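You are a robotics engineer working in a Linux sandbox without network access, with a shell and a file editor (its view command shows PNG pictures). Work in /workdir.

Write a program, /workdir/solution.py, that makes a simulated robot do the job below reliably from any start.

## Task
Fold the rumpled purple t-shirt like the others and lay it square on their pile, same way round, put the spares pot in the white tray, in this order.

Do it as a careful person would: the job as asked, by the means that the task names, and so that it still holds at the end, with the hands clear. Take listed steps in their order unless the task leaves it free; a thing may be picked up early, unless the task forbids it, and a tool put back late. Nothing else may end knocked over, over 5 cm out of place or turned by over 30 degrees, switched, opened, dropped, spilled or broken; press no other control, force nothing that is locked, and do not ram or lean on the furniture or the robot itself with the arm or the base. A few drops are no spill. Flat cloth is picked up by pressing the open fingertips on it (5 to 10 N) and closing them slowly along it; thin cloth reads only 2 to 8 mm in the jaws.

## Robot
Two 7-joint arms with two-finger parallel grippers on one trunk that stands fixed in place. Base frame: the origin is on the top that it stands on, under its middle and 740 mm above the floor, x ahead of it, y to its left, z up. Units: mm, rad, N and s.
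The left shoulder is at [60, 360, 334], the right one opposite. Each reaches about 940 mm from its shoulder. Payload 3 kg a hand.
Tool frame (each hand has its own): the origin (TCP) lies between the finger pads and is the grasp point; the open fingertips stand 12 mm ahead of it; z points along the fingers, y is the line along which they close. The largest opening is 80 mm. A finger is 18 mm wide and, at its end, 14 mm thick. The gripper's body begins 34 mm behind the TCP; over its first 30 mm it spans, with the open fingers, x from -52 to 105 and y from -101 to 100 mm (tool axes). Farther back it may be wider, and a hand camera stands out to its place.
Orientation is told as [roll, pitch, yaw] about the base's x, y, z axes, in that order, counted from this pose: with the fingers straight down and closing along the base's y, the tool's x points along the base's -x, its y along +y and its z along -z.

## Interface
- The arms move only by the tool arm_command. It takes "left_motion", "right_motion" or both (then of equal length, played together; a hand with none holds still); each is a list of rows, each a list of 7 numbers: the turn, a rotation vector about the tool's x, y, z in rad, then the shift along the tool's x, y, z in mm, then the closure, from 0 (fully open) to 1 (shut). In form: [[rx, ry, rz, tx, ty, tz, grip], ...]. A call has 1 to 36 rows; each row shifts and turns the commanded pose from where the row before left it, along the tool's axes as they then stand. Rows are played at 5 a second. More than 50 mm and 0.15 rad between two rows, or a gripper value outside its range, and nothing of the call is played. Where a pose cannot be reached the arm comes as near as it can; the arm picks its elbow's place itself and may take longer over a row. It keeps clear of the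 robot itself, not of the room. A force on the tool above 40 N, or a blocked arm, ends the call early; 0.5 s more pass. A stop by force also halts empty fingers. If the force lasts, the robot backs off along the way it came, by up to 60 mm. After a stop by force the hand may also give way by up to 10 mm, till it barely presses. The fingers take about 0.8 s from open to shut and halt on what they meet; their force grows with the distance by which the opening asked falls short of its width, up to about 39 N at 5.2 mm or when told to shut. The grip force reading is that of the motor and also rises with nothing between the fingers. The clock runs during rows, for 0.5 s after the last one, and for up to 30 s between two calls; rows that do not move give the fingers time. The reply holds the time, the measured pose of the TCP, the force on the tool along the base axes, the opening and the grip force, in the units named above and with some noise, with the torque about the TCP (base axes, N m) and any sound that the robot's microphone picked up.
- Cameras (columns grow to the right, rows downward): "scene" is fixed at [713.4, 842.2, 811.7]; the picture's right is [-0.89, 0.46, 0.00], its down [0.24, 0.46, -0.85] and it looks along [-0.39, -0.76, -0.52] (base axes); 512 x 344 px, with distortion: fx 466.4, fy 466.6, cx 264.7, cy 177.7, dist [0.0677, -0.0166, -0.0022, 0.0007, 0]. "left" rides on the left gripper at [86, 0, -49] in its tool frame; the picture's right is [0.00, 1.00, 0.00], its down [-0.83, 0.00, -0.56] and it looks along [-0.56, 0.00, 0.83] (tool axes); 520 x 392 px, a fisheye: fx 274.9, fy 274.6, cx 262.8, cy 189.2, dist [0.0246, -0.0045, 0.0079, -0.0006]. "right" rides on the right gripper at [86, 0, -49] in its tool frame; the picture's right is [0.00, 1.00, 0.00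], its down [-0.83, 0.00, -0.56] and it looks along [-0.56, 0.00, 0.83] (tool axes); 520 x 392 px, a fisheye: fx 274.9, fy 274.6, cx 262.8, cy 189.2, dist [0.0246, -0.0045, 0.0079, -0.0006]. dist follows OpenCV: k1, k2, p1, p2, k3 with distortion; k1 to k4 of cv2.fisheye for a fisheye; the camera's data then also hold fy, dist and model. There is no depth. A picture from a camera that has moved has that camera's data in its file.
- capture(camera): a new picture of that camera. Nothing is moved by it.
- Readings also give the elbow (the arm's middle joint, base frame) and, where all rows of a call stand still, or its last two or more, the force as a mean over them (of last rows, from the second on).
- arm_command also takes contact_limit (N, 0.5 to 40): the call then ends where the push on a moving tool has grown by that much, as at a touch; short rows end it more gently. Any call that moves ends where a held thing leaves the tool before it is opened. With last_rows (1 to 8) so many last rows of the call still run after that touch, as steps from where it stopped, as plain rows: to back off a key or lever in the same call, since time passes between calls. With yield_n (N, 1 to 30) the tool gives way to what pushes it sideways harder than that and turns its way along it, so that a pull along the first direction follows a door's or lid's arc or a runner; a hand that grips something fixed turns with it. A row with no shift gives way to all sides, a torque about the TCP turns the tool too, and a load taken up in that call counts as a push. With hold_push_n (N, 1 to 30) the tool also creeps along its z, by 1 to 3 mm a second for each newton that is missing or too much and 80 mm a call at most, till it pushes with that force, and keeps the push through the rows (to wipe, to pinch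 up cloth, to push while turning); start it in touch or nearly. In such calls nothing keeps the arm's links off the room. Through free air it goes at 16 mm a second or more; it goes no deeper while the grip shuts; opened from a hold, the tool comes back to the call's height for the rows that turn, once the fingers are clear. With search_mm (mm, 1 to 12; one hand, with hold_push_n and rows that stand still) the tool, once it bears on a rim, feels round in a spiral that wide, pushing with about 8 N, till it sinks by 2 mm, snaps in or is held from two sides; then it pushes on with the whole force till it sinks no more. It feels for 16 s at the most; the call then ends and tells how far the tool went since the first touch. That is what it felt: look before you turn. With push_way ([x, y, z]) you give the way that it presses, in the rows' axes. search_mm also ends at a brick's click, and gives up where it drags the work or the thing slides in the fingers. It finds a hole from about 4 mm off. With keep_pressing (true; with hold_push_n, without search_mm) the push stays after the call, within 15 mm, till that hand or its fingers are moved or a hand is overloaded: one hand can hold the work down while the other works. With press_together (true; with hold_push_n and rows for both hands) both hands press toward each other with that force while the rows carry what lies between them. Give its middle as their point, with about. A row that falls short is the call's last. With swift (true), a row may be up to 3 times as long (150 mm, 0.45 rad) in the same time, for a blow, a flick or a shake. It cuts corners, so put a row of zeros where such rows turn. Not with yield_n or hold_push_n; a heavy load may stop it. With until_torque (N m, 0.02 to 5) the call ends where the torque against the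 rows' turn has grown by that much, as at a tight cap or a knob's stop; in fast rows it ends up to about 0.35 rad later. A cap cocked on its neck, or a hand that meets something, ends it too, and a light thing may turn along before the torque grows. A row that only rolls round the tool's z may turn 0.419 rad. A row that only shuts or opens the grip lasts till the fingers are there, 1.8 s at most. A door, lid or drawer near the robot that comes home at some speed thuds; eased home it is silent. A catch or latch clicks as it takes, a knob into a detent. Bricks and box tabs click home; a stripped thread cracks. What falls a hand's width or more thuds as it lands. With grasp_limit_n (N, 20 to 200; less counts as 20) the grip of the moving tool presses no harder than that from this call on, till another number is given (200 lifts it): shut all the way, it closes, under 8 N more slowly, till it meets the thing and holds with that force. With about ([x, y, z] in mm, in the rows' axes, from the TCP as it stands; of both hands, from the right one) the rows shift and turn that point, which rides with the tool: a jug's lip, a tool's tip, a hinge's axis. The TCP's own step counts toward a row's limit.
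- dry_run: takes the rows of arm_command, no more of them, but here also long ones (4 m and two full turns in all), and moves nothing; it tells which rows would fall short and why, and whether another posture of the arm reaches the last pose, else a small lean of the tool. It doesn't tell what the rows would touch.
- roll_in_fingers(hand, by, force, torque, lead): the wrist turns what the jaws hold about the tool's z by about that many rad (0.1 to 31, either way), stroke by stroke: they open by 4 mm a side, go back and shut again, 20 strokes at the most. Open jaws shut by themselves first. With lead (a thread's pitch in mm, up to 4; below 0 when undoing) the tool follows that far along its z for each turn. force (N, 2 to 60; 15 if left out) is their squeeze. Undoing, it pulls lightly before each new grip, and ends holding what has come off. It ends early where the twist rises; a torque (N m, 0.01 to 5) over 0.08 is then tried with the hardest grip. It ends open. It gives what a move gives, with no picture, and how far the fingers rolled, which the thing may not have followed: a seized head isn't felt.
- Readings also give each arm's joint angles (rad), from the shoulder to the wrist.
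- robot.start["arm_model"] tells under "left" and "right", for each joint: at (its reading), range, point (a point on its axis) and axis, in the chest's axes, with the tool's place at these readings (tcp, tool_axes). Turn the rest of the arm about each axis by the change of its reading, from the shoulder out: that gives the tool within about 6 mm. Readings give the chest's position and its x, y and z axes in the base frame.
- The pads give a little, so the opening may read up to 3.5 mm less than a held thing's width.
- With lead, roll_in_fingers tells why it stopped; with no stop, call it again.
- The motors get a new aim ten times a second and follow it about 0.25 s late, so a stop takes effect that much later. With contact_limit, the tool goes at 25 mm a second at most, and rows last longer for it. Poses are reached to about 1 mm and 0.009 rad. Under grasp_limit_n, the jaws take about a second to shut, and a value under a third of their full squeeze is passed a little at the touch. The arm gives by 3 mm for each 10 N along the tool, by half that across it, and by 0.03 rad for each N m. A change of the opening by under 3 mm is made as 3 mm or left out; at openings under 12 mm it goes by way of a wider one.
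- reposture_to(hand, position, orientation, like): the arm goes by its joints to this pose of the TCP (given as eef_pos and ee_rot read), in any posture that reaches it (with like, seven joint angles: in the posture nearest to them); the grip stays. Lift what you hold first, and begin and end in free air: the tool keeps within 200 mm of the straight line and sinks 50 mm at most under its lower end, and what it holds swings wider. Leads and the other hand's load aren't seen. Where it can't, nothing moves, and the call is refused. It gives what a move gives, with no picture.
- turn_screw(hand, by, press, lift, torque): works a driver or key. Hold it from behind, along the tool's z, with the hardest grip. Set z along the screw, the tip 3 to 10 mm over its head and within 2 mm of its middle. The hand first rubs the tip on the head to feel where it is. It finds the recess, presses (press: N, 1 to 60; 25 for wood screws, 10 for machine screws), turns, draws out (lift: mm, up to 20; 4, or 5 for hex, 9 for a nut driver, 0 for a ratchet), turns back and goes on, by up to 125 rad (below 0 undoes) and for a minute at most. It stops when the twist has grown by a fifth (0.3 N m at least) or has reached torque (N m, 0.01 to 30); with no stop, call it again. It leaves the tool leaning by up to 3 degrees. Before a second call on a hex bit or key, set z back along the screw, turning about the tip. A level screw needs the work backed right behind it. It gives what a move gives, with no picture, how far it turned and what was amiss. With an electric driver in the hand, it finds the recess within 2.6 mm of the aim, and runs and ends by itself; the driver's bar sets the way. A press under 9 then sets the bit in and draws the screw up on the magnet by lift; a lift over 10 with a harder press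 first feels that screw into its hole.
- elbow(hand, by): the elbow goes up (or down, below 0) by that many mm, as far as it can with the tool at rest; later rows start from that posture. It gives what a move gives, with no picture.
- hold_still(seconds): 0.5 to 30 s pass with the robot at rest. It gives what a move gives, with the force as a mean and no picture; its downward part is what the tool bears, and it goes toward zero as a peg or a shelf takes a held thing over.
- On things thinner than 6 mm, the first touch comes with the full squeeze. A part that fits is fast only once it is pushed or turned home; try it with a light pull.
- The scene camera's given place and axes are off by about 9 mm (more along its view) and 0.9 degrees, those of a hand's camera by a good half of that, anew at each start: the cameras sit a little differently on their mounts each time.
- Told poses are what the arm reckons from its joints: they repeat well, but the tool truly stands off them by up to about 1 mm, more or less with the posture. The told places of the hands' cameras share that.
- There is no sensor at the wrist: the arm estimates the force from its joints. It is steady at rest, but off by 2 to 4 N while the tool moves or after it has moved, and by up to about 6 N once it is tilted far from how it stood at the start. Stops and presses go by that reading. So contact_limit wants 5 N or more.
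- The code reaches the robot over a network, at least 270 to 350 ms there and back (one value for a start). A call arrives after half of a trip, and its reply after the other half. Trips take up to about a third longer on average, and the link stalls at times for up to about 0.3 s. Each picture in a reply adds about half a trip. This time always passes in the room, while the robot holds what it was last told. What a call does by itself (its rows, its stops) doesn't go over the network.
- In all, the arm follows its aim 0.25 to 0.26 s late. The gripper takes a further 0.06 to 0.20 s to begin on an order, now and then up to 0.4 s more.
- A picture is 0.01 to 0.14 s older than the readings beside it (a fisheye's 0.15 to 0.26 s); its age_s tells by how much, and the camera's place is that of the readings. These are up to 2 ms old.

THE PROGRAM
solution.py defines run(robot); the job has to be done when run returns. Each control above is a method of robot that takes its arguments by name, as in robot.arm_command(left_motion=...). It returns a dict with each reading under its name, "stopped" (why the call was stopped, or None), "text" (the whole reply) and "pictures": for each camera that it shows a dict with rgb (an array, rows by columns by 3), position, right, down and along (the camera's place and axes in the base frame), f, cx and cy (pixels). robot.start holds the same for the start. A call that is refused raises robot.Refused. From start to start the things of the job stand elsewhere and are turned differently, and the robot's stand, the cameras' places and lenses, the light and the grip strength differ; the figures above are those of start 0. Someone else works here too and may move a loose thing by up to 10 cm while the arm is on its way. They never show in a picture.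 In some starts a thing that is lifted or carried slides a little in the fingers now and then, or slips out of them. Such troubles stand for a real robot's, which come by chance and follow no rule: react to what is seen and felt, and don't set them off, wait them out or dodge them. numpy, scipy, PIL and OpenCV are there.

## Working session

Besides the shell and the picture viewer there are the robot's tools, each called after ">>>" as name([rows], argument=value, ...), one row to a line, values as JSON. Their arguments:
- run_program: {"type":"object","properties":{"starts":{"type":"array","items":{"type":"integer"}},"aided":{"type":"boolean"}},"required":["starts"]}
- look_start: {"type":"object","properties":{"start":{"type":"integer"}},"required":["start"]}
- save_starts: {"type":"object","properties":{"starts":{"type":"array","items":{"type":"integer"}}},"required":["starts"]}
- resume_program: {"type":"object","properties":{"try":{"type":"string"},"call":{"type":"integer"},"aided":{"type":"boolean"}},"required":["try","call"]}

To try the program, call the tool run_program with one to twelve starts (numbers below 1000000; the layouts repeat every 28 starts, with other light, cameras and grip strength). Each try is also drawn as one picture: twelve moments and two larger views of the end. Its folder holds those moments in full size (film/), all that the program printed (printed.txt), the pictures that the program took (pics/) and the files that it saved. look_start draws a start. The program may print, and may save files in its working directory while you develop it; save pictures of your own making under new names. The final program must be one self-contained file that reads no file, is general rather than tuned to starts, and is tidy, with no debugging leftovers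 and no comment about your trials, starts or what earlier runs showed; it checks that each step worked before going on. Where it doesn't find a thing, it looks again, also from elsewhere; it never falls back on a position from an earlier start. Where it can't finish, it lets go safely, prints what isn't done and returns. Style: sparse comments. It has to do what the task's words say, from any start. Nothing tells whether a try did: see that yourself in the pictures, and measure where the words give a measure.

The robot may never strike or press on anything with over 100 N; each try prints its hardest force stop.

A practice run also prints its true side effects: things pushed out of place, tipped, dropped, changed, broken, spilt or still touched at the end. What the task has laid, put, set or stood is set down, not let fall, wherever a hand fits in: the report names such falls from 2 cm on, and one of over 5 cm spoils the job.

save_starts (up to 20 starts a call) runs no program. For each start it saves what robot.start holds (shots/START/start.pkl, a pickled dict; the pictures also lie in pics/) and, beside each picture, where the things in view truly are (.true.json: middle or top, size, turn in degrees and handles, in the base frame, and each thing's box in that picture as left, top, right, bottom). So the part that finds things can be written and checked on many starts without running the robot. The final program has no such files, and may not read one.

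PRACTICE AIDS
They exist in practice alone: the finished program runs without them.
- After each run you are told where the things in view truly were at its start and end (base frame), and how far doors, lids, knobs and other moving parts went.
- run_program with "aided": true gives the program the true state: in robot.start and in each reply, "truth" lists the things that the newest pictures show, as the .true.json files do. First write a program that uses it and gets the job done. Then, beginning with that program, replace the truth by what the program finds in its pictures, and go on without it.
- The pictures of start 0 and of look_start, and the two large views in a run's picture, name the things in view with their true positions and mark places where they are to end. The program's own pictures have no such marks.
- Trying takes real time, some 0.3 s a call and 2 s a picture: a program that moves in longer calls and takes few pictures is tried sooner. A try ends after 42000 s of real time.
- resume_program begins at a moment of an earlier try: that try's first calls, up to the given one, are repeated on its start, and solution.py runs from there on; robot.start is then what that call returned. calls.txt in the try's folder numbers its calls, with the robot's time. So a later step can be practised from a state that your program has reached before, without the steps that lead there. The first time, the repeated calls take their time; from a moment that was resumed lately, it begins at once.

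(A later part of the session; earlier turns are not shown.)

View /workdir/runs/041_start24/film.png

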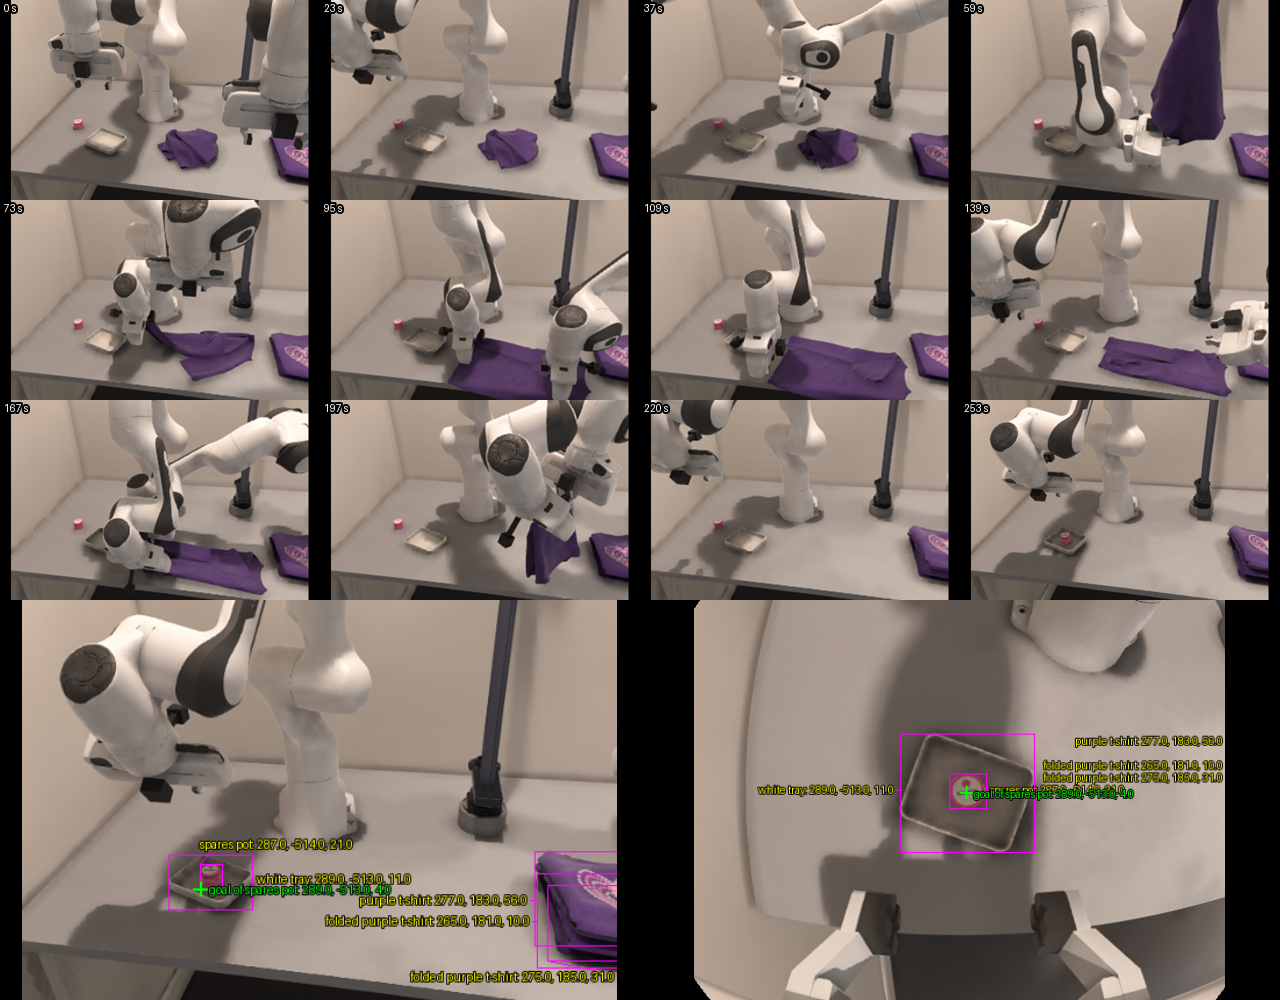

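```bash
cd /workdir/dev; wc -l main.py; sed -n 1,380p main.py
```

```text
1029 main.py
"""Folds the rumpled t-shirt, lays it on the pile, then puts the spares pot in the white tray.

The shirt is hung from a sleeve, spread face down by one side, folded in three lengthwise and in
half across, and turned over on to the pile. Lengths are in mm, angles in degrees.
"""
from contextlib import suppress

import cv2
import numpy as np
from numpy.linalg import norm
from scipy.ndimage import gaussian_filter1d
from scipy.optimize import least_squares
from scipy.spatial.transform import Rotation as Rot

HANDS = ("left", "right")
SHOULDER = {"left": np.array([60.0, 360.0, 334.0]), "right": np.array([60.0, -360.0, 334.0])}
FINGERS_DOWN = np.diag([-1.0, 1.0, -1.0])
CAMERA_PLACE, CAMERA_TILT = np.array([86.0, 0.0, -49.0]), 34.0
HAND_SPHERES = np.array([[0, -75, -60, 27], [0, -35, -60, 27], [0, 35, -60, 27], [0, 75, -60, 27],
                         [0, -45, -8, 14], [0, 45, -8, 14], [-36, 0, -55, 18], [88, 0, -50, 20],
                         [0, 0, -130, 46], [0, 0, -210, 52]], float)
GRID_X, GRID_Y = np.arange(-60.0, 640.0), np.arange(-860.0, 740.0)
UP = np.array([0.0, 0.0, 1.0])
AJAR, SHUT = 0.4, 1.0

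SHIRT_LENGTH, SHIRT_HALF_WIDTH = 411.0, 140.0
SLEEVE_TIP = (-80.0, 240.0)  # from the neck, along and across the shirt
FOLDED_LENGTH, FOLDED_WIDTH, PILE_TOP = 227.0, 187.0, 41.0
STRIP_WIDTH = 166.0  # narrower than the pile, as the side folds open a little while the packet hangs
SLIP = 14.0  # by which the packet's collar half grows when the fingers gather its fold
POT_MIDDLE, POT_GRIP = 17.0, 25.0


def log(*a):  #D
    with open("log.txt", "a") as f:  #D
        print(*[np.round(x, 2).tolist() if isinstance(x, (np.ndarray, float)) else x for x in a], file=f)  #D
#D
#D
class Setback(Exception):
    """A step did not work."""


class Blocked(Setback):
    """A move fell short."""


class Missed(Setback):
    """A grasp came up empty and disturbed nothing, so the step can be repeated."""


# ---------------------------------------------------------------- geometry

def unit(v):
    return np.asarray(v, float) / norm(v)


def heading(angle):
    return np.array([np.cos(np.radians(angle)), np.sin(np.radians(angle))])


def bearing(v):
    return np.degrees(np.arctan2(v[1], v[0]))


def farthest(points, direction):
    return points[np.argmax(points @ direction)]


def turn(axis, angle):
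    return Rot.from_rotvec(np.radians(angle) * np.asarray(axis, float)).as_matrix()


def tool(yaw=0.0, pitch=0.0, roll=0.0):
    """Turned about the vertical, then with the wrist leant to +x (pitch) and to -y (roll)."""
    return Rot.from_euler("zyx", [yaw, pitch, roll], degrees=True).as_matrix() @ FINGERS_DOWN


def pointing(fingers, camera_side=UP, spin=0.0):
    z = unit(fingers)
    x = unit(camera_side - z * (z @ camera_side))
    return np.stack([x, np.cross(z, x), z], 1) @ turn(UP, spin)


def leaning(way, lean):
    """Fingers down, with the camera and the wrist's lean toward a level direction."""
    way = np.array([*way, 0.0])
    return turn(np.cross(UP, way), lean) @ pointing(-UP, way)


def overhead(camera, tilt=0.0):
    Q = tool(0, CAMERA_TILT + tilt)
    return np.asarray(camera, float) - Q @ CAMERA_PLACE, Q, AJAR


def wrist_room(hand, p, Q):
    """How much farther the wrist is from the shoulder than in the fully bent arm."""
    joint = p - 210 * Q[:, 2] - SHOULDER[hand]
    to_elbow = 320 * UP + 0.3 * joint * [1, 1, 0] - joint
    return norm(joint + 88 * unit(to_elbow - Q[:, 2] * (to_elbow @ Q[:, 2]))) - 212


def within_reach(hand, p, yaw, pitch, room=15):
    """The pose, moved and leant as far as needed for the arm to be neither too bent nor too straight."""
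    aside = p[1] - SHOULDER[hand][1]
    p = np.array([max(p[0], SHOULDER[hand][0] + np.sqrt(max(0.0, 188 ** 2 - aside ** 2))), p[1], p[2]])
    while wrist_room(hand, p, tool(yaw, pitch)) < room and pitch < 45:
        pitch += 1
    while wrist_room(hand, p, tool(yaw, pitch)) > 470 and pitch > 0:
        pitch -= 1
    p[2] = max(p[2], pitch - 2)
    return p, tool(yaw, pitch)


def approaches(p, leans=(38, 44)):
    """The right hand's leaning postures at p, those clearest of the post and of its own base first."""
    def merit(azimuth, lean):
        Q = turn(UP, azimuth) @ tool(0, lean)
        centres, radii = p + HAND_SPHERES[:, :3] @ Q.T, HAND_SPHERES[:, 3]
        post = norm(centres[:, :2], axis=1) - radii - np.where(centres[:, 2] < 130, 62, 22)
        base = norm((centres - SHOULDER["right"])[:, :2], axis=1) - radii - np.where(centres[:, 2] < 45, 90, 70)
        return min(post.min(), base.min(), wrist_room("right", p, Q), 50) - 0.1 * abs(azimuth) - 3 * lean, Q
    rated = [merit(azimuth, lean) for azimuth in range(-90, 91, 10) for lean in leans]
    return [Q for _, Q in sorted(rated, key=lambda pair: -pair[0])]


def joints_for(model, p, Q, guess):
    """Joint angles near a guess, above all in the third joint, for a pose in the chest's frame."""
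    def error(q):
        place, rotation = np.array(model["tcp"], float), np.array(model["tool_axes"], float).T
        for point, axis, angle in reversed(list(zip(model["point"], model["axis"], q - model["at"]))):
            R = Rot.from_rotvec(angle * unit(axis)).as_matrix()
            place, rotation = point + R @ (place - point), R @ rotation
        return np.r_[place - p, 300 * Rot.from_matrix(rotation @ Q.T).as_rotvec(), (q - guess) * [3, 1, 9, 1, 1, 1, 1]]
    low, high = (np.array(model["range"]) + [0.05, -0.05]).T
    return least_squares(error, np.clip(guess, low + 0.01, high - 0.01), bounds=(low, high), max_nfev=30).x


def rows_between(poses):
    return [[float(x) for x in (*Rot.from_matrix(R.T @ Q).as_rotvec(), *(R.T @ (q - p)), closure)]
            for (p, R, _), (q, Q, closure) in zip(poses, poses[1:])]


class Frame:
    """Coordinates on the table: u along a direction, v to the right of it."""

    def __init__(self, origin, along):
        self.origin, self.U = np.asarray(origin, float), unit(along)
        self.V = np.array([self.U[1], -self.U[0]])

    def at(self, u, v, *z):
        return np.array([*(self.origin + u * self.U + v * self.V), *z])

    def of(self, points):
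        return (points - self.origin) @ self.U, (points - self.origin) @ self.V


# ---------------------------------------------------------------- cameras

def project(pic, points):
    d = np.asarray(points, float) - pic["position"]
    x, y, z = d @ pic["right"], d @ pic["down"], d @ pic["along"]
    r = np.hypot(x, y) + 1e-9
    t = np.arctan2(r, z)
    scale = t * np.polyval([*pic["dist"][::-1], 1], t * t) / r
    return np.stack([x * scale * pic["f"] + pic["cx"], y * scale * pic["fy"] + pic["cy"]], -1)


def rays(pic, pixels):
    a, b = (pixels[..., 0] - pic["cx"]) / pic["f"], (pixels[..., 1] - pic["cy"]) / pic["fy"]
    t = r = np.hypot(a, b) + 1e-9
    for _ in range(8):
        t = r / np.polyval([*pic["dist"][::-1], 1], t * t)
    local = np.stack([a / r * np.sin(t), b / r * np.sin(t), np.cos(t)], -1)
    return local @ np.array([pic["right"], pic["down"], pic["along"]])


def on_plane(pic, pixels, level, axis=2):
    d = rays(pic, pixels)
    return pic["position"] + d * ((level - pic["position"][axis]) / d[..., axis])[..., None]


def remounted(pic, mount):
    """The picture with its camera shifted and turned on its mount."""
    axes = np.array([pic["right"], pic["down"], pic["along"]], float)
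    right, down, along = Rot.from_rotvec(mount[3:6]).as_matrix() @ axes
    return {**pic, "position": pic["position"] + mount[:3] @ axes, "right": right, "down": down, "along": along}


def from_above(pic, image, z):
    """An image laid on to the table grid at height z."""
    X, Y = np.meshgrid(GRID_X, GRID_Y, indexing="ij")
    pixels = project(pic, np.stack([X, Y, np.full_like(X, z)], -1)).astype(np.float32)
    return cv2.remap(np.asarray(image, np.float32), pixels[..., 0], pixels[..., 1], cv2.INTER_LINEAR)


def tints(pic):
    """Blue and red against green (log ratios), with the light's colour taken out."""
    image = cv2.GaussianBlur(np.asarray(pic["rgb"], np.float32), (0, 0), 0.7) + 4
    r, g, b = np.moveaxis(np.log(image), 2, 0)
    blue, red = b - g, r - g
    pale = (image.mean(2) > 80) & (image.max(2) < 250) & (np.abs(blue) < 0.25) & (np.abs(red) < 0.3)
    if pale.sum() > 500:
        return blue - np.median(blue[pale]), red - np.median(red[pale])
    return blue, red


def purple(pic):
    """Above zero where there is purple cloth."""
    blue, red = tints(pic)
    return np.minimum(blue, 1.8 * red) - 0.24


def pink(blue, red):
    return (red > 0.25) & (red > blue + 0.12) & (blue > 0.03)


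def brightness(pic):
    return np.log(np.asarray(pic["rgb"], np.float32).mean(2) + 8)


def past_gripper(pic):
    """Where the picture shows the room rather than the hand's own fingers."""
    clear = np.ones(pic["rgb"].shape[:2])
    clear[275:, :205] = clear[275:, 315:] = clear[345:] = 0
    return clear


def contours(mask):
    found = cv2.findContours(mask.astype(np.uint8), cv2.RETR_EXTERNAL, cv2.CHAIN_APPROX_NONE)[0]
    return sorted(found, key=cv2.contourArea, reverse=True)


def on_table(contour):
    return contour[:, 0, ::-1] + np.array([GRID_X[0], GRID_Y[0]])


# ---------------------------------------------------------------- finding things

def find_shirt(pic, y_limit, z=4.0):
    """The loose shirt's outline, counter-clockwise."""
    found = contours((from_above(pic, purple(pic), z) > 0) & (GRID_Y < y_limit))
    if found and cv2.contourArea(found[0]) > 8000:
        return on_table(found[0])


def find_cuff(outline):
    """A short straight edge between two square corners: each corner with its inward direction."""
    if outline is None:
        return None
    ring = gaussian_filter1d(np.tile(outline, (3, 1)), 2, axis=0)
    walked = np.r_[0, np.cumsum(norm(np.diff(ring, axis=0), axis=1))]
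    ring = np.stack([np.interp(np.arange(walked[-1]), walked, ring[:, k]) for k in (0, 1)], 1)
    best, cuff = 2.7, None
    for i in range(len(ring) // 3, 2 * len(ring) // 3):
        for j in range(i + 78, i + 100, 3):
            edge = Frame(ring[i + 7], ring[j - 7] - ring[i + 7])
            ends, sides = ring[[i - 3, j + 3]], [unit(ring[i - 17] - ring[i - 3]), unit(ring[j + 17] - ring[j + 3])]
            cost = np.abs(edge.of(ring[i + 7:j - 7])[1]).mean() + 3 * sum(norm(s + edge.V) for s in sides)
            if cost < best:
                best = cost
                cuff = [(p + s * edge.of(p)[1], unit(s + k * edge.U)) for p, s, k in zip(ends, sides, (1, -1))]
    log("   cuff", best)  #D
    return cuff


def find_print(pic, z):
    """The points of the heart that is printed on a shirt's front."""
    blue, red = tints(pic)
    cloth = from_above(pic, (np.minimum(blue, 1.8 * red) > 0.3) & (blue > red + 0.12), z) > 0.5
    rest = cv2.morphologyEx((~cloth).astype(np.uint8), cv2.MORPH_CLOSE, np.ones((11, 11)))
    _, labels, stats, _ = cv2.connectedComponentsWithStats(rest)
    for label, (_, _, width, height, area) in enumerate(stats):
        if label and 5000 < area < 11000 and max(width, height) < 140:
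            return np.argwhere(labels == label) + [GRID_X[0], GRID_Y[0]]


def find_heart(pic):
    heart = find_print(pic, PILE_TOP)
    return None if heart is None else heart.mean(0)


def find_pile(pic, top=PILE_TOP):
    """The pile's frame (u runs from the collars to the folded edges), its length and its width."""
    heart = find_print(pic, top)
    if heart is None:
        return None
    for contour in contours(from_above(pic, purple(pic), top - 8) > 0):
        outline = on_table(contour).astype(np.float32)
        if cv2.pointPolygonTest(outline, tuple(heart.mean(0)), False) > 0:
            a, b, c, _ = cv2.boxPoints(cv2.minAreaRect(outline))
            across, along = sorted((b - a, c - b), key=lambda side: abs(np.mean(((heart - heart.mean(0)) @ unit(side)) ** 3)))
            if 190 < norm(along) < 270 and 150 < norm(across) < 230:
                to_tip = np.mean(((heart - heart.mean(0)) @ along) ** 3)
                log("   skew", float(to_tip / np.std(heart @ along) ** 3), float(np.mean(((heart - heart.mean(0)) @ across) ** 3) / np.std(heart @ across) ** 3))  #D
                return Frame((a + c) / 2, along * np.sign(to_tip)), norm(along), norm(across)


def find_edge(pic):
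    """Points on the table's front edge, where the top gives way to the dark floor."""
    clear = cv2.erode(from_above(pic, past_gripper(pic), 0), np.ones((21, 21))) > 0.99
    level = cv2.GaussianBlur(from_above(pic, brightness(pic), 0), (0, 0), 1.5)
    drop = (level[:-6] - level[6:]) * (clear[:-6] & clear[6:]) * (GRID_X[3:-3, None] > 380)
    columns = np.flatnonzero((np.abs(GRID_Y - pic["position"][1]) < 350) & (GRID_Y % 10 == 0))
    rows = drop[:, columns].argmax(0)
    points = np.stack([GRID_X[rows + 3], GRID_Y[columns], 0 * rows], 1)[drop[rows, columns] > 0.35]
    if len(points) >= 10:
        points = points[np.abs(points[:, 0] - np.median(points[:, 0])) < 10]
    if len(points) >= 10:
        return points


def find_pot(pic):
    blue, red = tints(pic)
    on_shirt = cv2.blur(((purple(pic) > 0) & (blue > red)).astype(np.float32), (31, 31)) > 0.08
    patches = (pink(blue, red) & ~on_shirt).astype(np.uint8)
    for contour in contours(cv2.morphologyEx(patches, cv2.MORPH_CLOSE, np.ones((5, 5)))):
        m = cv2.moments(cv2.convexHull(contour))
        if m["m00"] > 20:
            place = on_plane(pic, np.array([m["m10"], m["m01"]]) / m["m00"], POT_MIDDLE)
            sight = place - pic["position"]
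            if 28 < np.sqrt(m["m00"]) * norm(sight) / pic["f"] < 52 and sight @ pic["along"] > 0:
                return place[:2]


def find_tray(pic, near=None):
    """The tray's frame: four straight rims of the right size round a plain, pale floor.

    Near a known frame, two rims will do.
    """
    blue, red = tints(pic)
    pale = (np.abs(blue) < 0.2) & (np.abs(red) < 0.2)
    pale = cv2.erode(from_above(pic, pale * past_gripper(pic), 20), np.ones((9, 9))) > 0.9
    by_pot = cv2.dilate(from_above(pic, pink(blue, red), 20), np.ones((25, 25))) > 0.5
    level = cv2.GaussianBlur(from_above(pic, brightness(pic), 20), (0, 0), 1.3)
    slope = np.stack(np.gradient(level), -1) * pale[..., None]
    X, Y = np.meshgrid(GRID_X[::2], GRID_Y[::2], indexing="ij")

    def halved(image):
        return np.pad(cv2.resize(image.astype(np.float32), X.shape[::-1], interpolation=cv2.INTER_AREA), 45)

    def mean_at(image, offsets):
        corners = np.round(np.array(offsets) / 2).astype(int) + 45
        return sum(image[i:i + X.shape[0], j:j + X.shape[1]] for i, j in corners) / len(offsets)

    busy = halved((np.minimum(norm(slope, axis=2) / 0.02, 1) + ~pale) * ~by_pot)
    best, tray = 0.38 if near else 0.55, None
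    for angle in [bearing(near.U)] if near else range(0, 180, 4):
        f, steps = Frame((0, 0), heading(angle)), np.linspace(-1, 1, 7)
        rim = halved(np.clip((np.abs(slope @ f.U) - np.abs(slope @ f.V)) / 0.015, -1, 1))
        rim = cv2.GaussianBlur(rim, (0, 0), 1)
        sides = [mean_at(rim, [f.at(u, 34 * t) for t in steps]) for u in (-62, 62)]
        sides += [-mean_at(rim, [f.at(48 * t, v) for t in steps]) for v in (-47, 47)]
        if near:
            sides = [np.maximum(*sides[:2]), np.maximum(*sides[2:])]
        floor = mean_at(busy, [f.at(u, v) for u in (-32, 0, 32) for v in (-18, 0, 18)])
        score = (np.mean(sides, 0) + np.min(sides, 0) - floor) / 2
        if near:
            score *= np.hypot(X - near.origin[0], Y - near.origin[1]) < 12
        if score.max() > best:
            best, tray = score.max(), Frame((X.flat[score.argmax()], Y.flat[score.argmax()]), f.U)
    log("   tray", float(best), tray and tray.origin)  #D
    return tray


def largest_cloth(pic):
    found = contours(purple(pic) > 0)
    if not found or cv2.contourArea(found[0]) < 1500:
        raise Setback("no cloth hangs where it should")
    return found[0]


def lowest_ray(pic):
    """The line of sight to the lowest point of the shirt that hangs before a level camera.

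    The hem's opening is too dark to show a colour, so dark patches count unless they reach down to the table.
    """
    grey = cv2.blur(np.asarray(pic["rgb"], np.float32).mean(2), (3, 3))
    cloth = cv2.drawContours(np.zeros(grey.shape, np.uint8), [largest_cloth(pic)], 0, 1, -1)
    for patch in contours((grey < np.median(grey[cloth > 0]) + 40) & (cloth == 0))[:40]:
        if rays(pic, patch[:, 0].astype(float))[:, 2].min() > -0.12:
```

```bash
cd /workdir/dev; sed -n 380,720p main.py
```

```text
        if rays(pic, patch[:, 0].astype(float))[:, 2].min() > -0.12:
            cv2.drawContours(cloth, [patch], 0, 1, -1)
    lines = rays(pic, contours(cv2.morphologyEx(cloth, cv2.MORPH_OPEN, np.ones((3, 3))))[0][:, 0].astype(float))
    return pic["position"], unit(lines[lines[:, 2] < lines[:, 2].min() + 0.006].mean(0))


def find_tip(pic, near):
    """The lowest point of the sleeve that hangs over the table's edge."""
    outline = on_plane(pic, largest_cloth(pic)[:, 0].astype(float), near[0], 0)
    outline = outline[norm(outline - near, axis=1) < 90]
    if not len(outline):
        raise Setback("the sleeve does not hang over the table's edge")
    return farthest(outline, -UP)


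def find_corner(pic, frame, z):
    """How far to the left the hanging packet's collar half reaches at its lower end."""
    outline = np.concatenate(contours(purple(pic) > 0)[:4] or [np.zeros((1, 1, 2))])[:, 0].astype(float)
    outline = on_plane(pic, outline[rays(pic, outline)[:, 2] < -0.5], z)[:, :2]
    u, v = frame.of(outline)
    outline = outline[(np.abs(u) < 80) & (v < -30) & (v > -150)]
    if len(outline) > 20:
        return -frame.of(farthest(outline, -frame.V - 0.6 * frame.U))[1]


def crossing(lines):
    """The point nearest to some lines, and its greatest distance from them."""
    across = [np.eye(3) - np.outer(d, d) for _, d in lines]
    point = np.linalg.solve(sum(across), sum(A @ o for A, (o, _) in zip(across, lines)))
    return point, max(norm(A @ (point - o)) for A, (o, _) in zip(across, lines))


def calibrate(pics):
    """The camera's true seat on its mount: that under which its pictures agree about the landmarks."""
    def pixel(pic, place, z):
        return None if place is None else project(pic, [*place, z])

    def miss(pic, seen, point):
        d, w = rays(pic, seen), point - pic["position"]
        return (w - d * (d @ w)) / (1 + norm(w) / 400)

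    def residuals(x, with_pot):
        r = [x[:3] / 4, x[3:6] / 0.007, [(x[10] - PILE_TOP) / 4]]
        for pic, (pot, heart, edge) in zip(pics, marks):
            pic = remounted(pic, x)
            if pot is not None and with_pot:
                r.append(miss(pic, pot, np.array([*x[6:8], POT_MIDDLE])))
            if heart is not None:
                r.append(miss(pic, heart, x[8:11]))
            if edge is not None:
                r.append((on_plane(pic, edge, 0)[:, 0] - x[11]) / np.sqrt(len(edge) / 2))
        return np.concatenate(r)

    marks = []
    for pic in pics:
        edge = find_edge(pic)
        marks.append((pixel(pic, find_pot(pic), POT_MIDDLE), pixel(pic, find_heart(pic), PILE_TOP),
                      None if edge is None else project(pic, edge)))
    for with_pot in (True, False):
        x = np.array([0.0] * 6 + [*pics[0]["position"][:2]] * 2 + [PILE_TOP, pics[0]["position"][0]])
        for loss in ("linear", "soft_l1"):
            x = least_squares(residuals, x, loss=loss, f_scale=1.5, x_scale=[5] * 3 + [0.01] * 3 + [50] * 6,
                              args=(with_pot,)).x
        log("   calibrate", x[:3], np.degrees(x[3:6]), x[6:], float(np.abs(residuals(x, with_pot)).max()), ["".join("-+"[m is not None] for m in k) for k in marks])  #D
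        if np.abs(residuals(x, with_pot)).max() < 5:
            return x[:6]
    return np.zeros(6)


# ---------------------------------------------------------------- moving

class Arms:
    def __init__(self, robot):
        self.robot, self.reply = robot, robot.start
        self.aim = {hand: self.measured(hand, 0.0) for hand in HANDS}
        self.mount = {hand: np.zeros(6) for hand in HANDS}

    def measured(self, hand, closure):
        rotation = Rot.from_euler("xyz", self.reply[hand + "_ee_rot"]).as_matrix() @ FINGERS_DOWN
        return np.array(self.reply[hand + "_eef_pos"], float), rotation, closure

    def place(self, hand):
        return self.aim[hand][0]

    def width(self, hand):
        return self.reply[hand + "_width"]

    def holds(self, hand):
        return self.aim[hand][2] == SHUT and self.width(hand) > 1.2

    def look(self, hand):
        reply = self.robot.capture(camera=hand)
        log("   look", hand, [(t.get("own_corners"), t.get("neck"), t.get("corners"), t.get("top_z")) for t in reply.get("truth") or [] if t["name"] == "purple t-shirt"])  #D
        return remounted(reply["pictures"][hand], self.mount[hand])

    def path(self, ways, step):
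        at = {hand: self.aim[hand] for hand in HANDS if any(hand in way for way in ways)}
        path = []
        for way in ways:
            legs, rows = {}, way.get("rows", 1)
            for hand, (p, R, g) in at.items():
                goal = (*way.get(hand, ()), None, None, None)
                q, Q, c = (old if new is None else new for old, new in zip((p, R, g), goal))
                twist = Rot.from_matrix(R.T @ Q).as_rotvec()
                legs[hand] = p, q - p, R, twist, c, g - c
                rows = max(rows, int(np.ceil(max(norm(q - p) / step, norm(twist) / 0.13))))
            for t in np.linspace(0, 1, rows + 1)[1:]:
                at = {hand: (p + t * shift, R @ Rot.from_rotvec(t * twist).as_matrix(), c + (1 - t) * back)
                      for hand, (p, shift, R, twist, c, back) in legs.items()}
                path.append(at)
        return path

    def go(self, *ways, step=45.0, **options):
        """Moves through ways, each {hand: (place, rotation, closure), "rows": least number of rows}.

        Parts that are None or left out stay. Returns whether a contact_limit ended the move.
        """
        path = self.path(ways, step) if any(ways) else []
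        for first in range(0, len(path), 36):
            part, motions = path[first:first + 36], {}
            held = [hand for hand in part[0] if self.holds(hand) and all(at[hand][2] == SHUT for at in part)]
            for hand in part[0]:
                motions[hand + "_motion"] = rows_between([self.aim[hand]] + [at[hand] for at in part])
            self.reply = self.robot.arm_command(**motions, **options)
            ended = self.reply["stopped"] or ("out of reach" in self.reply["text"] and "out of reach")
            for hand, goal in part[-1].items():
                actual = self.measured(hand, goal[2])
                log(f"  {hand[0]} n={len(part)} t={self.reply['clock']}", actual[0], "off", actual[0] - goal[0], "w", self.width(hand), "F", self.reply[hand + "_force"], "q", np.round(self.reply[hand + "_joint angles"], 1))  #D
                drifted = abs(goal[0][2]) > 30 and norm(actual[0] - goal[0]) > 2.5
                self.aim[hand] = actual if ended or drifted else goal
            if ended:  #D
                log("   TEXT", ended, [l for l in self.reply["text"].split("\n") if "joints allow" not in l and not l.startswith(("left_", "right_", "chest", "clock"))])  #D
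            if not all(self.holds(hand) for hand in held):
                raise Setback("what was held slipped from the fingers")
            if self.reply["stopped"] and "contact_limit" in options:
                return True
            if self.reply["stopped"] or any(norm(self.place(hand) - goal[0]) > 25 for hand, goal in part[-1].items()):
                raise Blocked(f"a move ended early ({ended})")
        return False

    def reaches(self, hand, places, Q):
        rows = rows_between([self.aim[hand]] + [(p, Q, self.aim[hand][2]) for p in places])
        return "every row is in reach" in self.robot.dry_run(**{hand + "_motion": rows})["text"]

    def settle(self, hand, p, Q, closure=None, swing=0.0):
        """Goes by the joints to a pose, with the wrist unwound and the elbow up or swung outward."""
        side, p = 1 if hand == "left" else -1, np.asarray(p, float)
        base = -side * np.arctan2(*(p - 210 * Q[:, 2] - SHOULDER[hand])[1::-1])
        roll = side * np.arctan2(-Q[0, 1], Q[1, 1])
        guess = [base - swing, swing / 2, swing, 2.1, -swing / 2, 1.3, base + roll - 2 * np.pi * (roll > 1.8)]
        like = joints_for(self.robot.start["arm_model"][hand], p - self.robot.start["chest position"], Q, guess)
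        try:
            self.reply = self.robot.reposture_to(
                hand=hand, position=[float(x) for x in p], like=[float(x) for x in like],
                orientation=[float(x) for x in Rot.from_matrix(Q @ FINGERS_DOWN).as_euler("xyz")])
        except self.robot.Refused as refusal:
            raise Setback(f"a pose is out of reach ({refusal})") from None
        log(f"  {hand[0]} settle t={self.reply['clock']}", self.reply[hand + "_eef_pos"], "q", np.round(self.reply[hand + "_joint angles"], 1), "dev", float(np.abs(like - self.reply[hand + "_joint angles"]).max()), self.reply["stopped"])  #D
        if self.reply["stopped"]:
            self.aim[hand] = self.measured(hand, self.aim[hand][2])
            raise Setback(f"a move ended early ({self.reply['stopped']})")
        self.aim[hand] = p, Q, self.aim[hand][2]
        if closure is not None and closure != self.aim[hand][2]:
            self.go({hand: (None, None, closure)})

    def pinch(self, spots, inward, z=12.3, slide=0.0):
        """Presses the open fingertips on the cloth and closes them; an empty hand tries again farther in."""
        ajar = {hand: self.aim[hand][2] for hand in spots}
        empty = list(spots)
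        for deeper in (0, 7, 14):
            def level(height, rows):
                return {"rows": rows, **{hand: ([*(spots[hand] + deeper * inward), height],) for hand in empty}}
            try:
                self.go(level(42, 1), level(21, 2), level(z, 3),
                        {"rows": 6 if slide else 3,
                         **{hand: ([*(spots[hand] + (deeper + slide) * inward), z], None, SHUT) for hand in empty}})
            except Blocked:
                pass
            empty = [hand for hand in spots if not 2 < self.width(hand) < 16]
            if not empty:
                return
            log("   EMPTY", empty)  #D
            self.go({hand: (self.place(hand) + 10 * UP, None, ajar[hand]) for hand in empty}, level(50, 2))
        self.go({hand: (None, None, ajar[hand]) for hand in spots},
                {hand: ([*spot, 130],) for hand, spot in spots.items()})
        raise Missed("the fingers caught no cloth")

    def release(self, away):
        """Opens the fingers and slips them off the cloth, each hand along its level direction."""
        def step(along, up, closure):
            return {hand: (self.place(hand) + [*(along * way), up], None, closure) for hand, way in away.items()}
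        self.go(step(0, 2, 0.85), step(10, 9, 0.78), step(20, 22, 0.65), step(24, 38, 0.5))


# ---------------------------------------------------------------- the job

class Job:
    def __init__(self, robot):
        self.arms = Arms(robot)
        self.pile = self.heart = self.edge = self.side = self.end = self.axis = self.collar = None

    def at(self, x, y, z):
        """A place given from the table's front edge and from the pile's end of the free stretch."""
        return np.array([self.edge + x, self.end + y, z], float)

    def search(self, hand, find, spots, what):
        for spot in spots:
            self.arms.settle(hand, *overhead(spot))
            found = find(self.arms.look(hand))
            if found is not None:
                return found
        raise Setback(f"{what} was not found")

    def shirt_outline(self, y, z, short=0):
        spots = [self.at(-111, y, 430), self.at(-90, y - 60, 470), self.at(-140, y + 40, 470)]
        return self.search("left", lambda pic: find_shirt(pic, self.side - short, z), spots, "the shirt")

    def survey(self):
        """Calibrates the hands' cameras and measures the pile, the table's edge and the free stretch."""
        arms = self.arms
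        arms.go({hand: ([max(arms.place(hand)[0], 400), arms.place(hand)[1], 350], None, AJAR) for hand in HANDS},
                {"left": overhead([370, 200, 470], 6), "right": overhead([370, -300, 480], 6)})
        pics = {hand: [arms.look(hand)] for hand in HANDS}
        heart = find_heart(pics["left"][0])
        if heart is None:
            heart = self.search("left", find_heart, [[350, y, 450] for y in (450, 250, 50)], "the pile")
        y = heart[1]
        for left, right in ((([400, y - 150, 300], tool(-165, 5)), ([400, y - 745, 300], tool(165, 5))),
                            (([440, y - 20, 300], tool(-80, 25, 10)), ([440, y - 785, 300], tool(80, 25, -5))),
                            (overhead([heart[0] + 50, y, 400]), overhead([360, y - 740, 420]))):
            arms.go({"left": left, "right": right})
            for hand in HANDS:
                pics[hand].append(arms.look(hand))
        for hand in HANDS:
            arms.mount[hand] = calibrate(pics[hand])
            pics[hand] = [remounted(pic, arms.mount[hand]) for pic in pics[hand]]
        edges = [edge for edge in map(find_edge, pics["left"] + pics["right"]) if edge is not None]
        if not edges:
            edges = [self.search("left", find_edge, [[380, y - k, 400] for k in (100, 300)], "the table's edge")]
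        self.edge = np.median(np.concatenate(edges)[:, 0])
        self.measure_pile(heart)
        self.side = self.pile.origin[1] - 97
        tray, pot = find_tray(pics["right"][-1]), find_pot(pics["right"][-1])
        things = [tray.at(u, v)[1] for u in (-62, 62) for v in (-47, 47)] if tray else []
        things += [pot[1] + 19] if pot is not None and pot[0] > 150 else []
        self.end = self.side - np.clip(self.side - 460 - max(things, default=self.side), 5, 15)
        log("survey edge", self.edge, "pile", self.pile.origin, self.pile.U, "side", self.side, "end", self.end, "pot", pot, "mount", {h: m.tolist() for h, m in arms.mount.items()})  #D

    def measure_pile(self, near):
        def find(pic):
            heart, pile = find_heart(pic), find_pile(pic)
            log("   pile", heart, pile and (pile[0].origin.round(1), round(pile[1]), round(pile[2])))  #D
            if heart is not None and self.pile and norm(heart - self.heart) < 6:
                return self.pile, self.heart
            return pile and (pile[0], heart)
        spots = [[near[0] + x, near[1] + y, z] for x, y, z in ((50, 0, 400), (80, -40, 470), (20, 40, 470))]
        self.pile, self.heart = self.search("left", find, spots, "the pile")

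    def hang(self):
        """Lifts the shirt by a sleeve, so that the opposite corner of the hem hangs lowest."""
        arms = self.arms

        def cuff(pic):
            return find_cuff(find_shirt(pic, self.side))
        arms.settle("right", self.at(89, -705, 280), tool(90, 20, 30), 0.0)
        spots = [self.at(-101, -260, 430), self.at(-81, -420, 380), self.at(-141, -160, 430)]
        corner, inward = self.search("left", cuff, spots, "a sleeve")[0]
        Q = pointing(-UP, np.array([*inward, 0]) * (1 if inward[1] > 0 else -1))
        arms.go({"left": ([*(corner + 14 * inward), 170], Q)})
        near = cuff(arms.look("left"))
        log("cuff", corner, inward, near and near[0][0])  #D
        if near is None or norm(near[0][0] - corner) > 30:
            raise Missed("the sleeve is not where it was")
        spot = near[0][0] + 14 * near[0][1]
        arms.go({"left": ([*spot, 90],)})
        arms.pinch({"left": spot}, near[0][1])
        top = np.array([self.edge - 81, max(self.end - 340, -100), 660])
        arms.go({"left": ([*spot, 150],)}, {"left": (top, tool(-90, 0, -30))})

    def take_hem(self):
        arms, top, lines = self.arms, self.arms.place("left"), []
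        for azimuth, lean, away, z in ((55, 60, 180, 190), (0, 70, 130, 204)):
            place = [*(top[:2] + away * heading(azimuth - 90)), z]
            arms.go({"right": (place, turn(UP, azimuth) @ tool(90, 0, lean), 0.0)})
            lines.append(lowest_ray(arms.look("right")))
        corner, doubt = crossing(lines)
        log("lowest", corner, doubt)  #D
        if doubt > 12 or norm((corner - top)[:2]) > 110:
            raise Missed("the shirt's lowest corner was not found")
        if not 440 < top[2] - corner[2] < 560:
            raise Setback("the shirt does not hang by its diagonal")
        grip = corner + 16 * UP
        arms.go({"right": (grip - [0, 70, 0], tool(90, 0, 90))}, {"right": (grip,), "rows": 3},
                {"right": (None, None, SHUT)})
        if not arms.holds("right"):
            arms.go({"right": (None, None, 0.0)}, {"right": (grip + [40, -150, 30], tool(90, 0, 70))})
            raise Missed("the hem was missed")

    def lay_diagonal(self):
        """Lays the shirt down between the hands, which leaves the other sleeve on the far side."""
        arms = self.arms
        half = norm(arms.place("left") - arms.place("right")) / 2 - 4
        start = (arms.place("left") + arms.place("right")) / 2
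        slant = half * np.array([0, *heading(15)])
        ways = []
        for t in np.linspace(0, 1, 5)[1:]:
            middle = start + t * (self.at(-41, -445, 330) + slant - start)
            line = half * np.array([0, *heading(90 - 75 * t)])
            ways.append({"left": (middle + line, tool(-90, 30 * t, -30 * (1 - t))),
                         "right": (middle - line, tool(90, 30 * t, 90 * (1 - t)))})
        arms.go(*ways)
        arms.go({hand: (arms.place(hand) - 60 * UP,) for hand in HANDS},
                {hand: within_reach(hand, arms.place(hand) - [150, 0, 190], yaw, 30)
                 for hand, yaw in zip(HANDS, (-90, 90))},
                {"left": within_reach("left", self.at(-241, -220, 130), -90, 30),
                 "right": within_reach("right", self.at(-251, -445, 80), 90, 25)}, step=40)
        arms.go({"left": (None, None, AJAR)}, {"left": (arms.place("left") + [60, 0, 100],)})

    def take_sleeve(self):
        arms = self.arms
        for spot in (self.at(-101, -255, 420), self.at(-60, -230, 330)):
            arms.go({"left": overhead(spot)})
            cuff = find_cuff(find_shirt(arms.look("left"), self.side))
            if cuff:
                break
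        else:
            raise Setback("the second sleeve does not show")
        corner, inward = cuff[1]
        log("sleeve", corner, inward)  #D
        arms.go({"left": ([*(corner + 17 * inward), 100], tool(-90))})
        arms.pinch({"left": corner + 17 * inward}, inward)

    def spread(self):
        """Hangs the shirt by one side, draws it over the edge on to the table and folds that side in."""
        arms = self.arms

        def both(xl, zl, xr, zr, pitch_l=30, pitch_r=20, yl=-83):
            return {"left": within_reach("left", self.at(xl, yl, zl), -90, pitch_l),
                    "right": within_reach("right", self.at(xr, -405, zr), 90, pitch_r)}
        arms.go({"left": ([*arms.place("left")[:2], 120],)},
                both(-21, 560, -21, 453), both(80, 530, 90, 423), both(89, 227, 104, 120))
```

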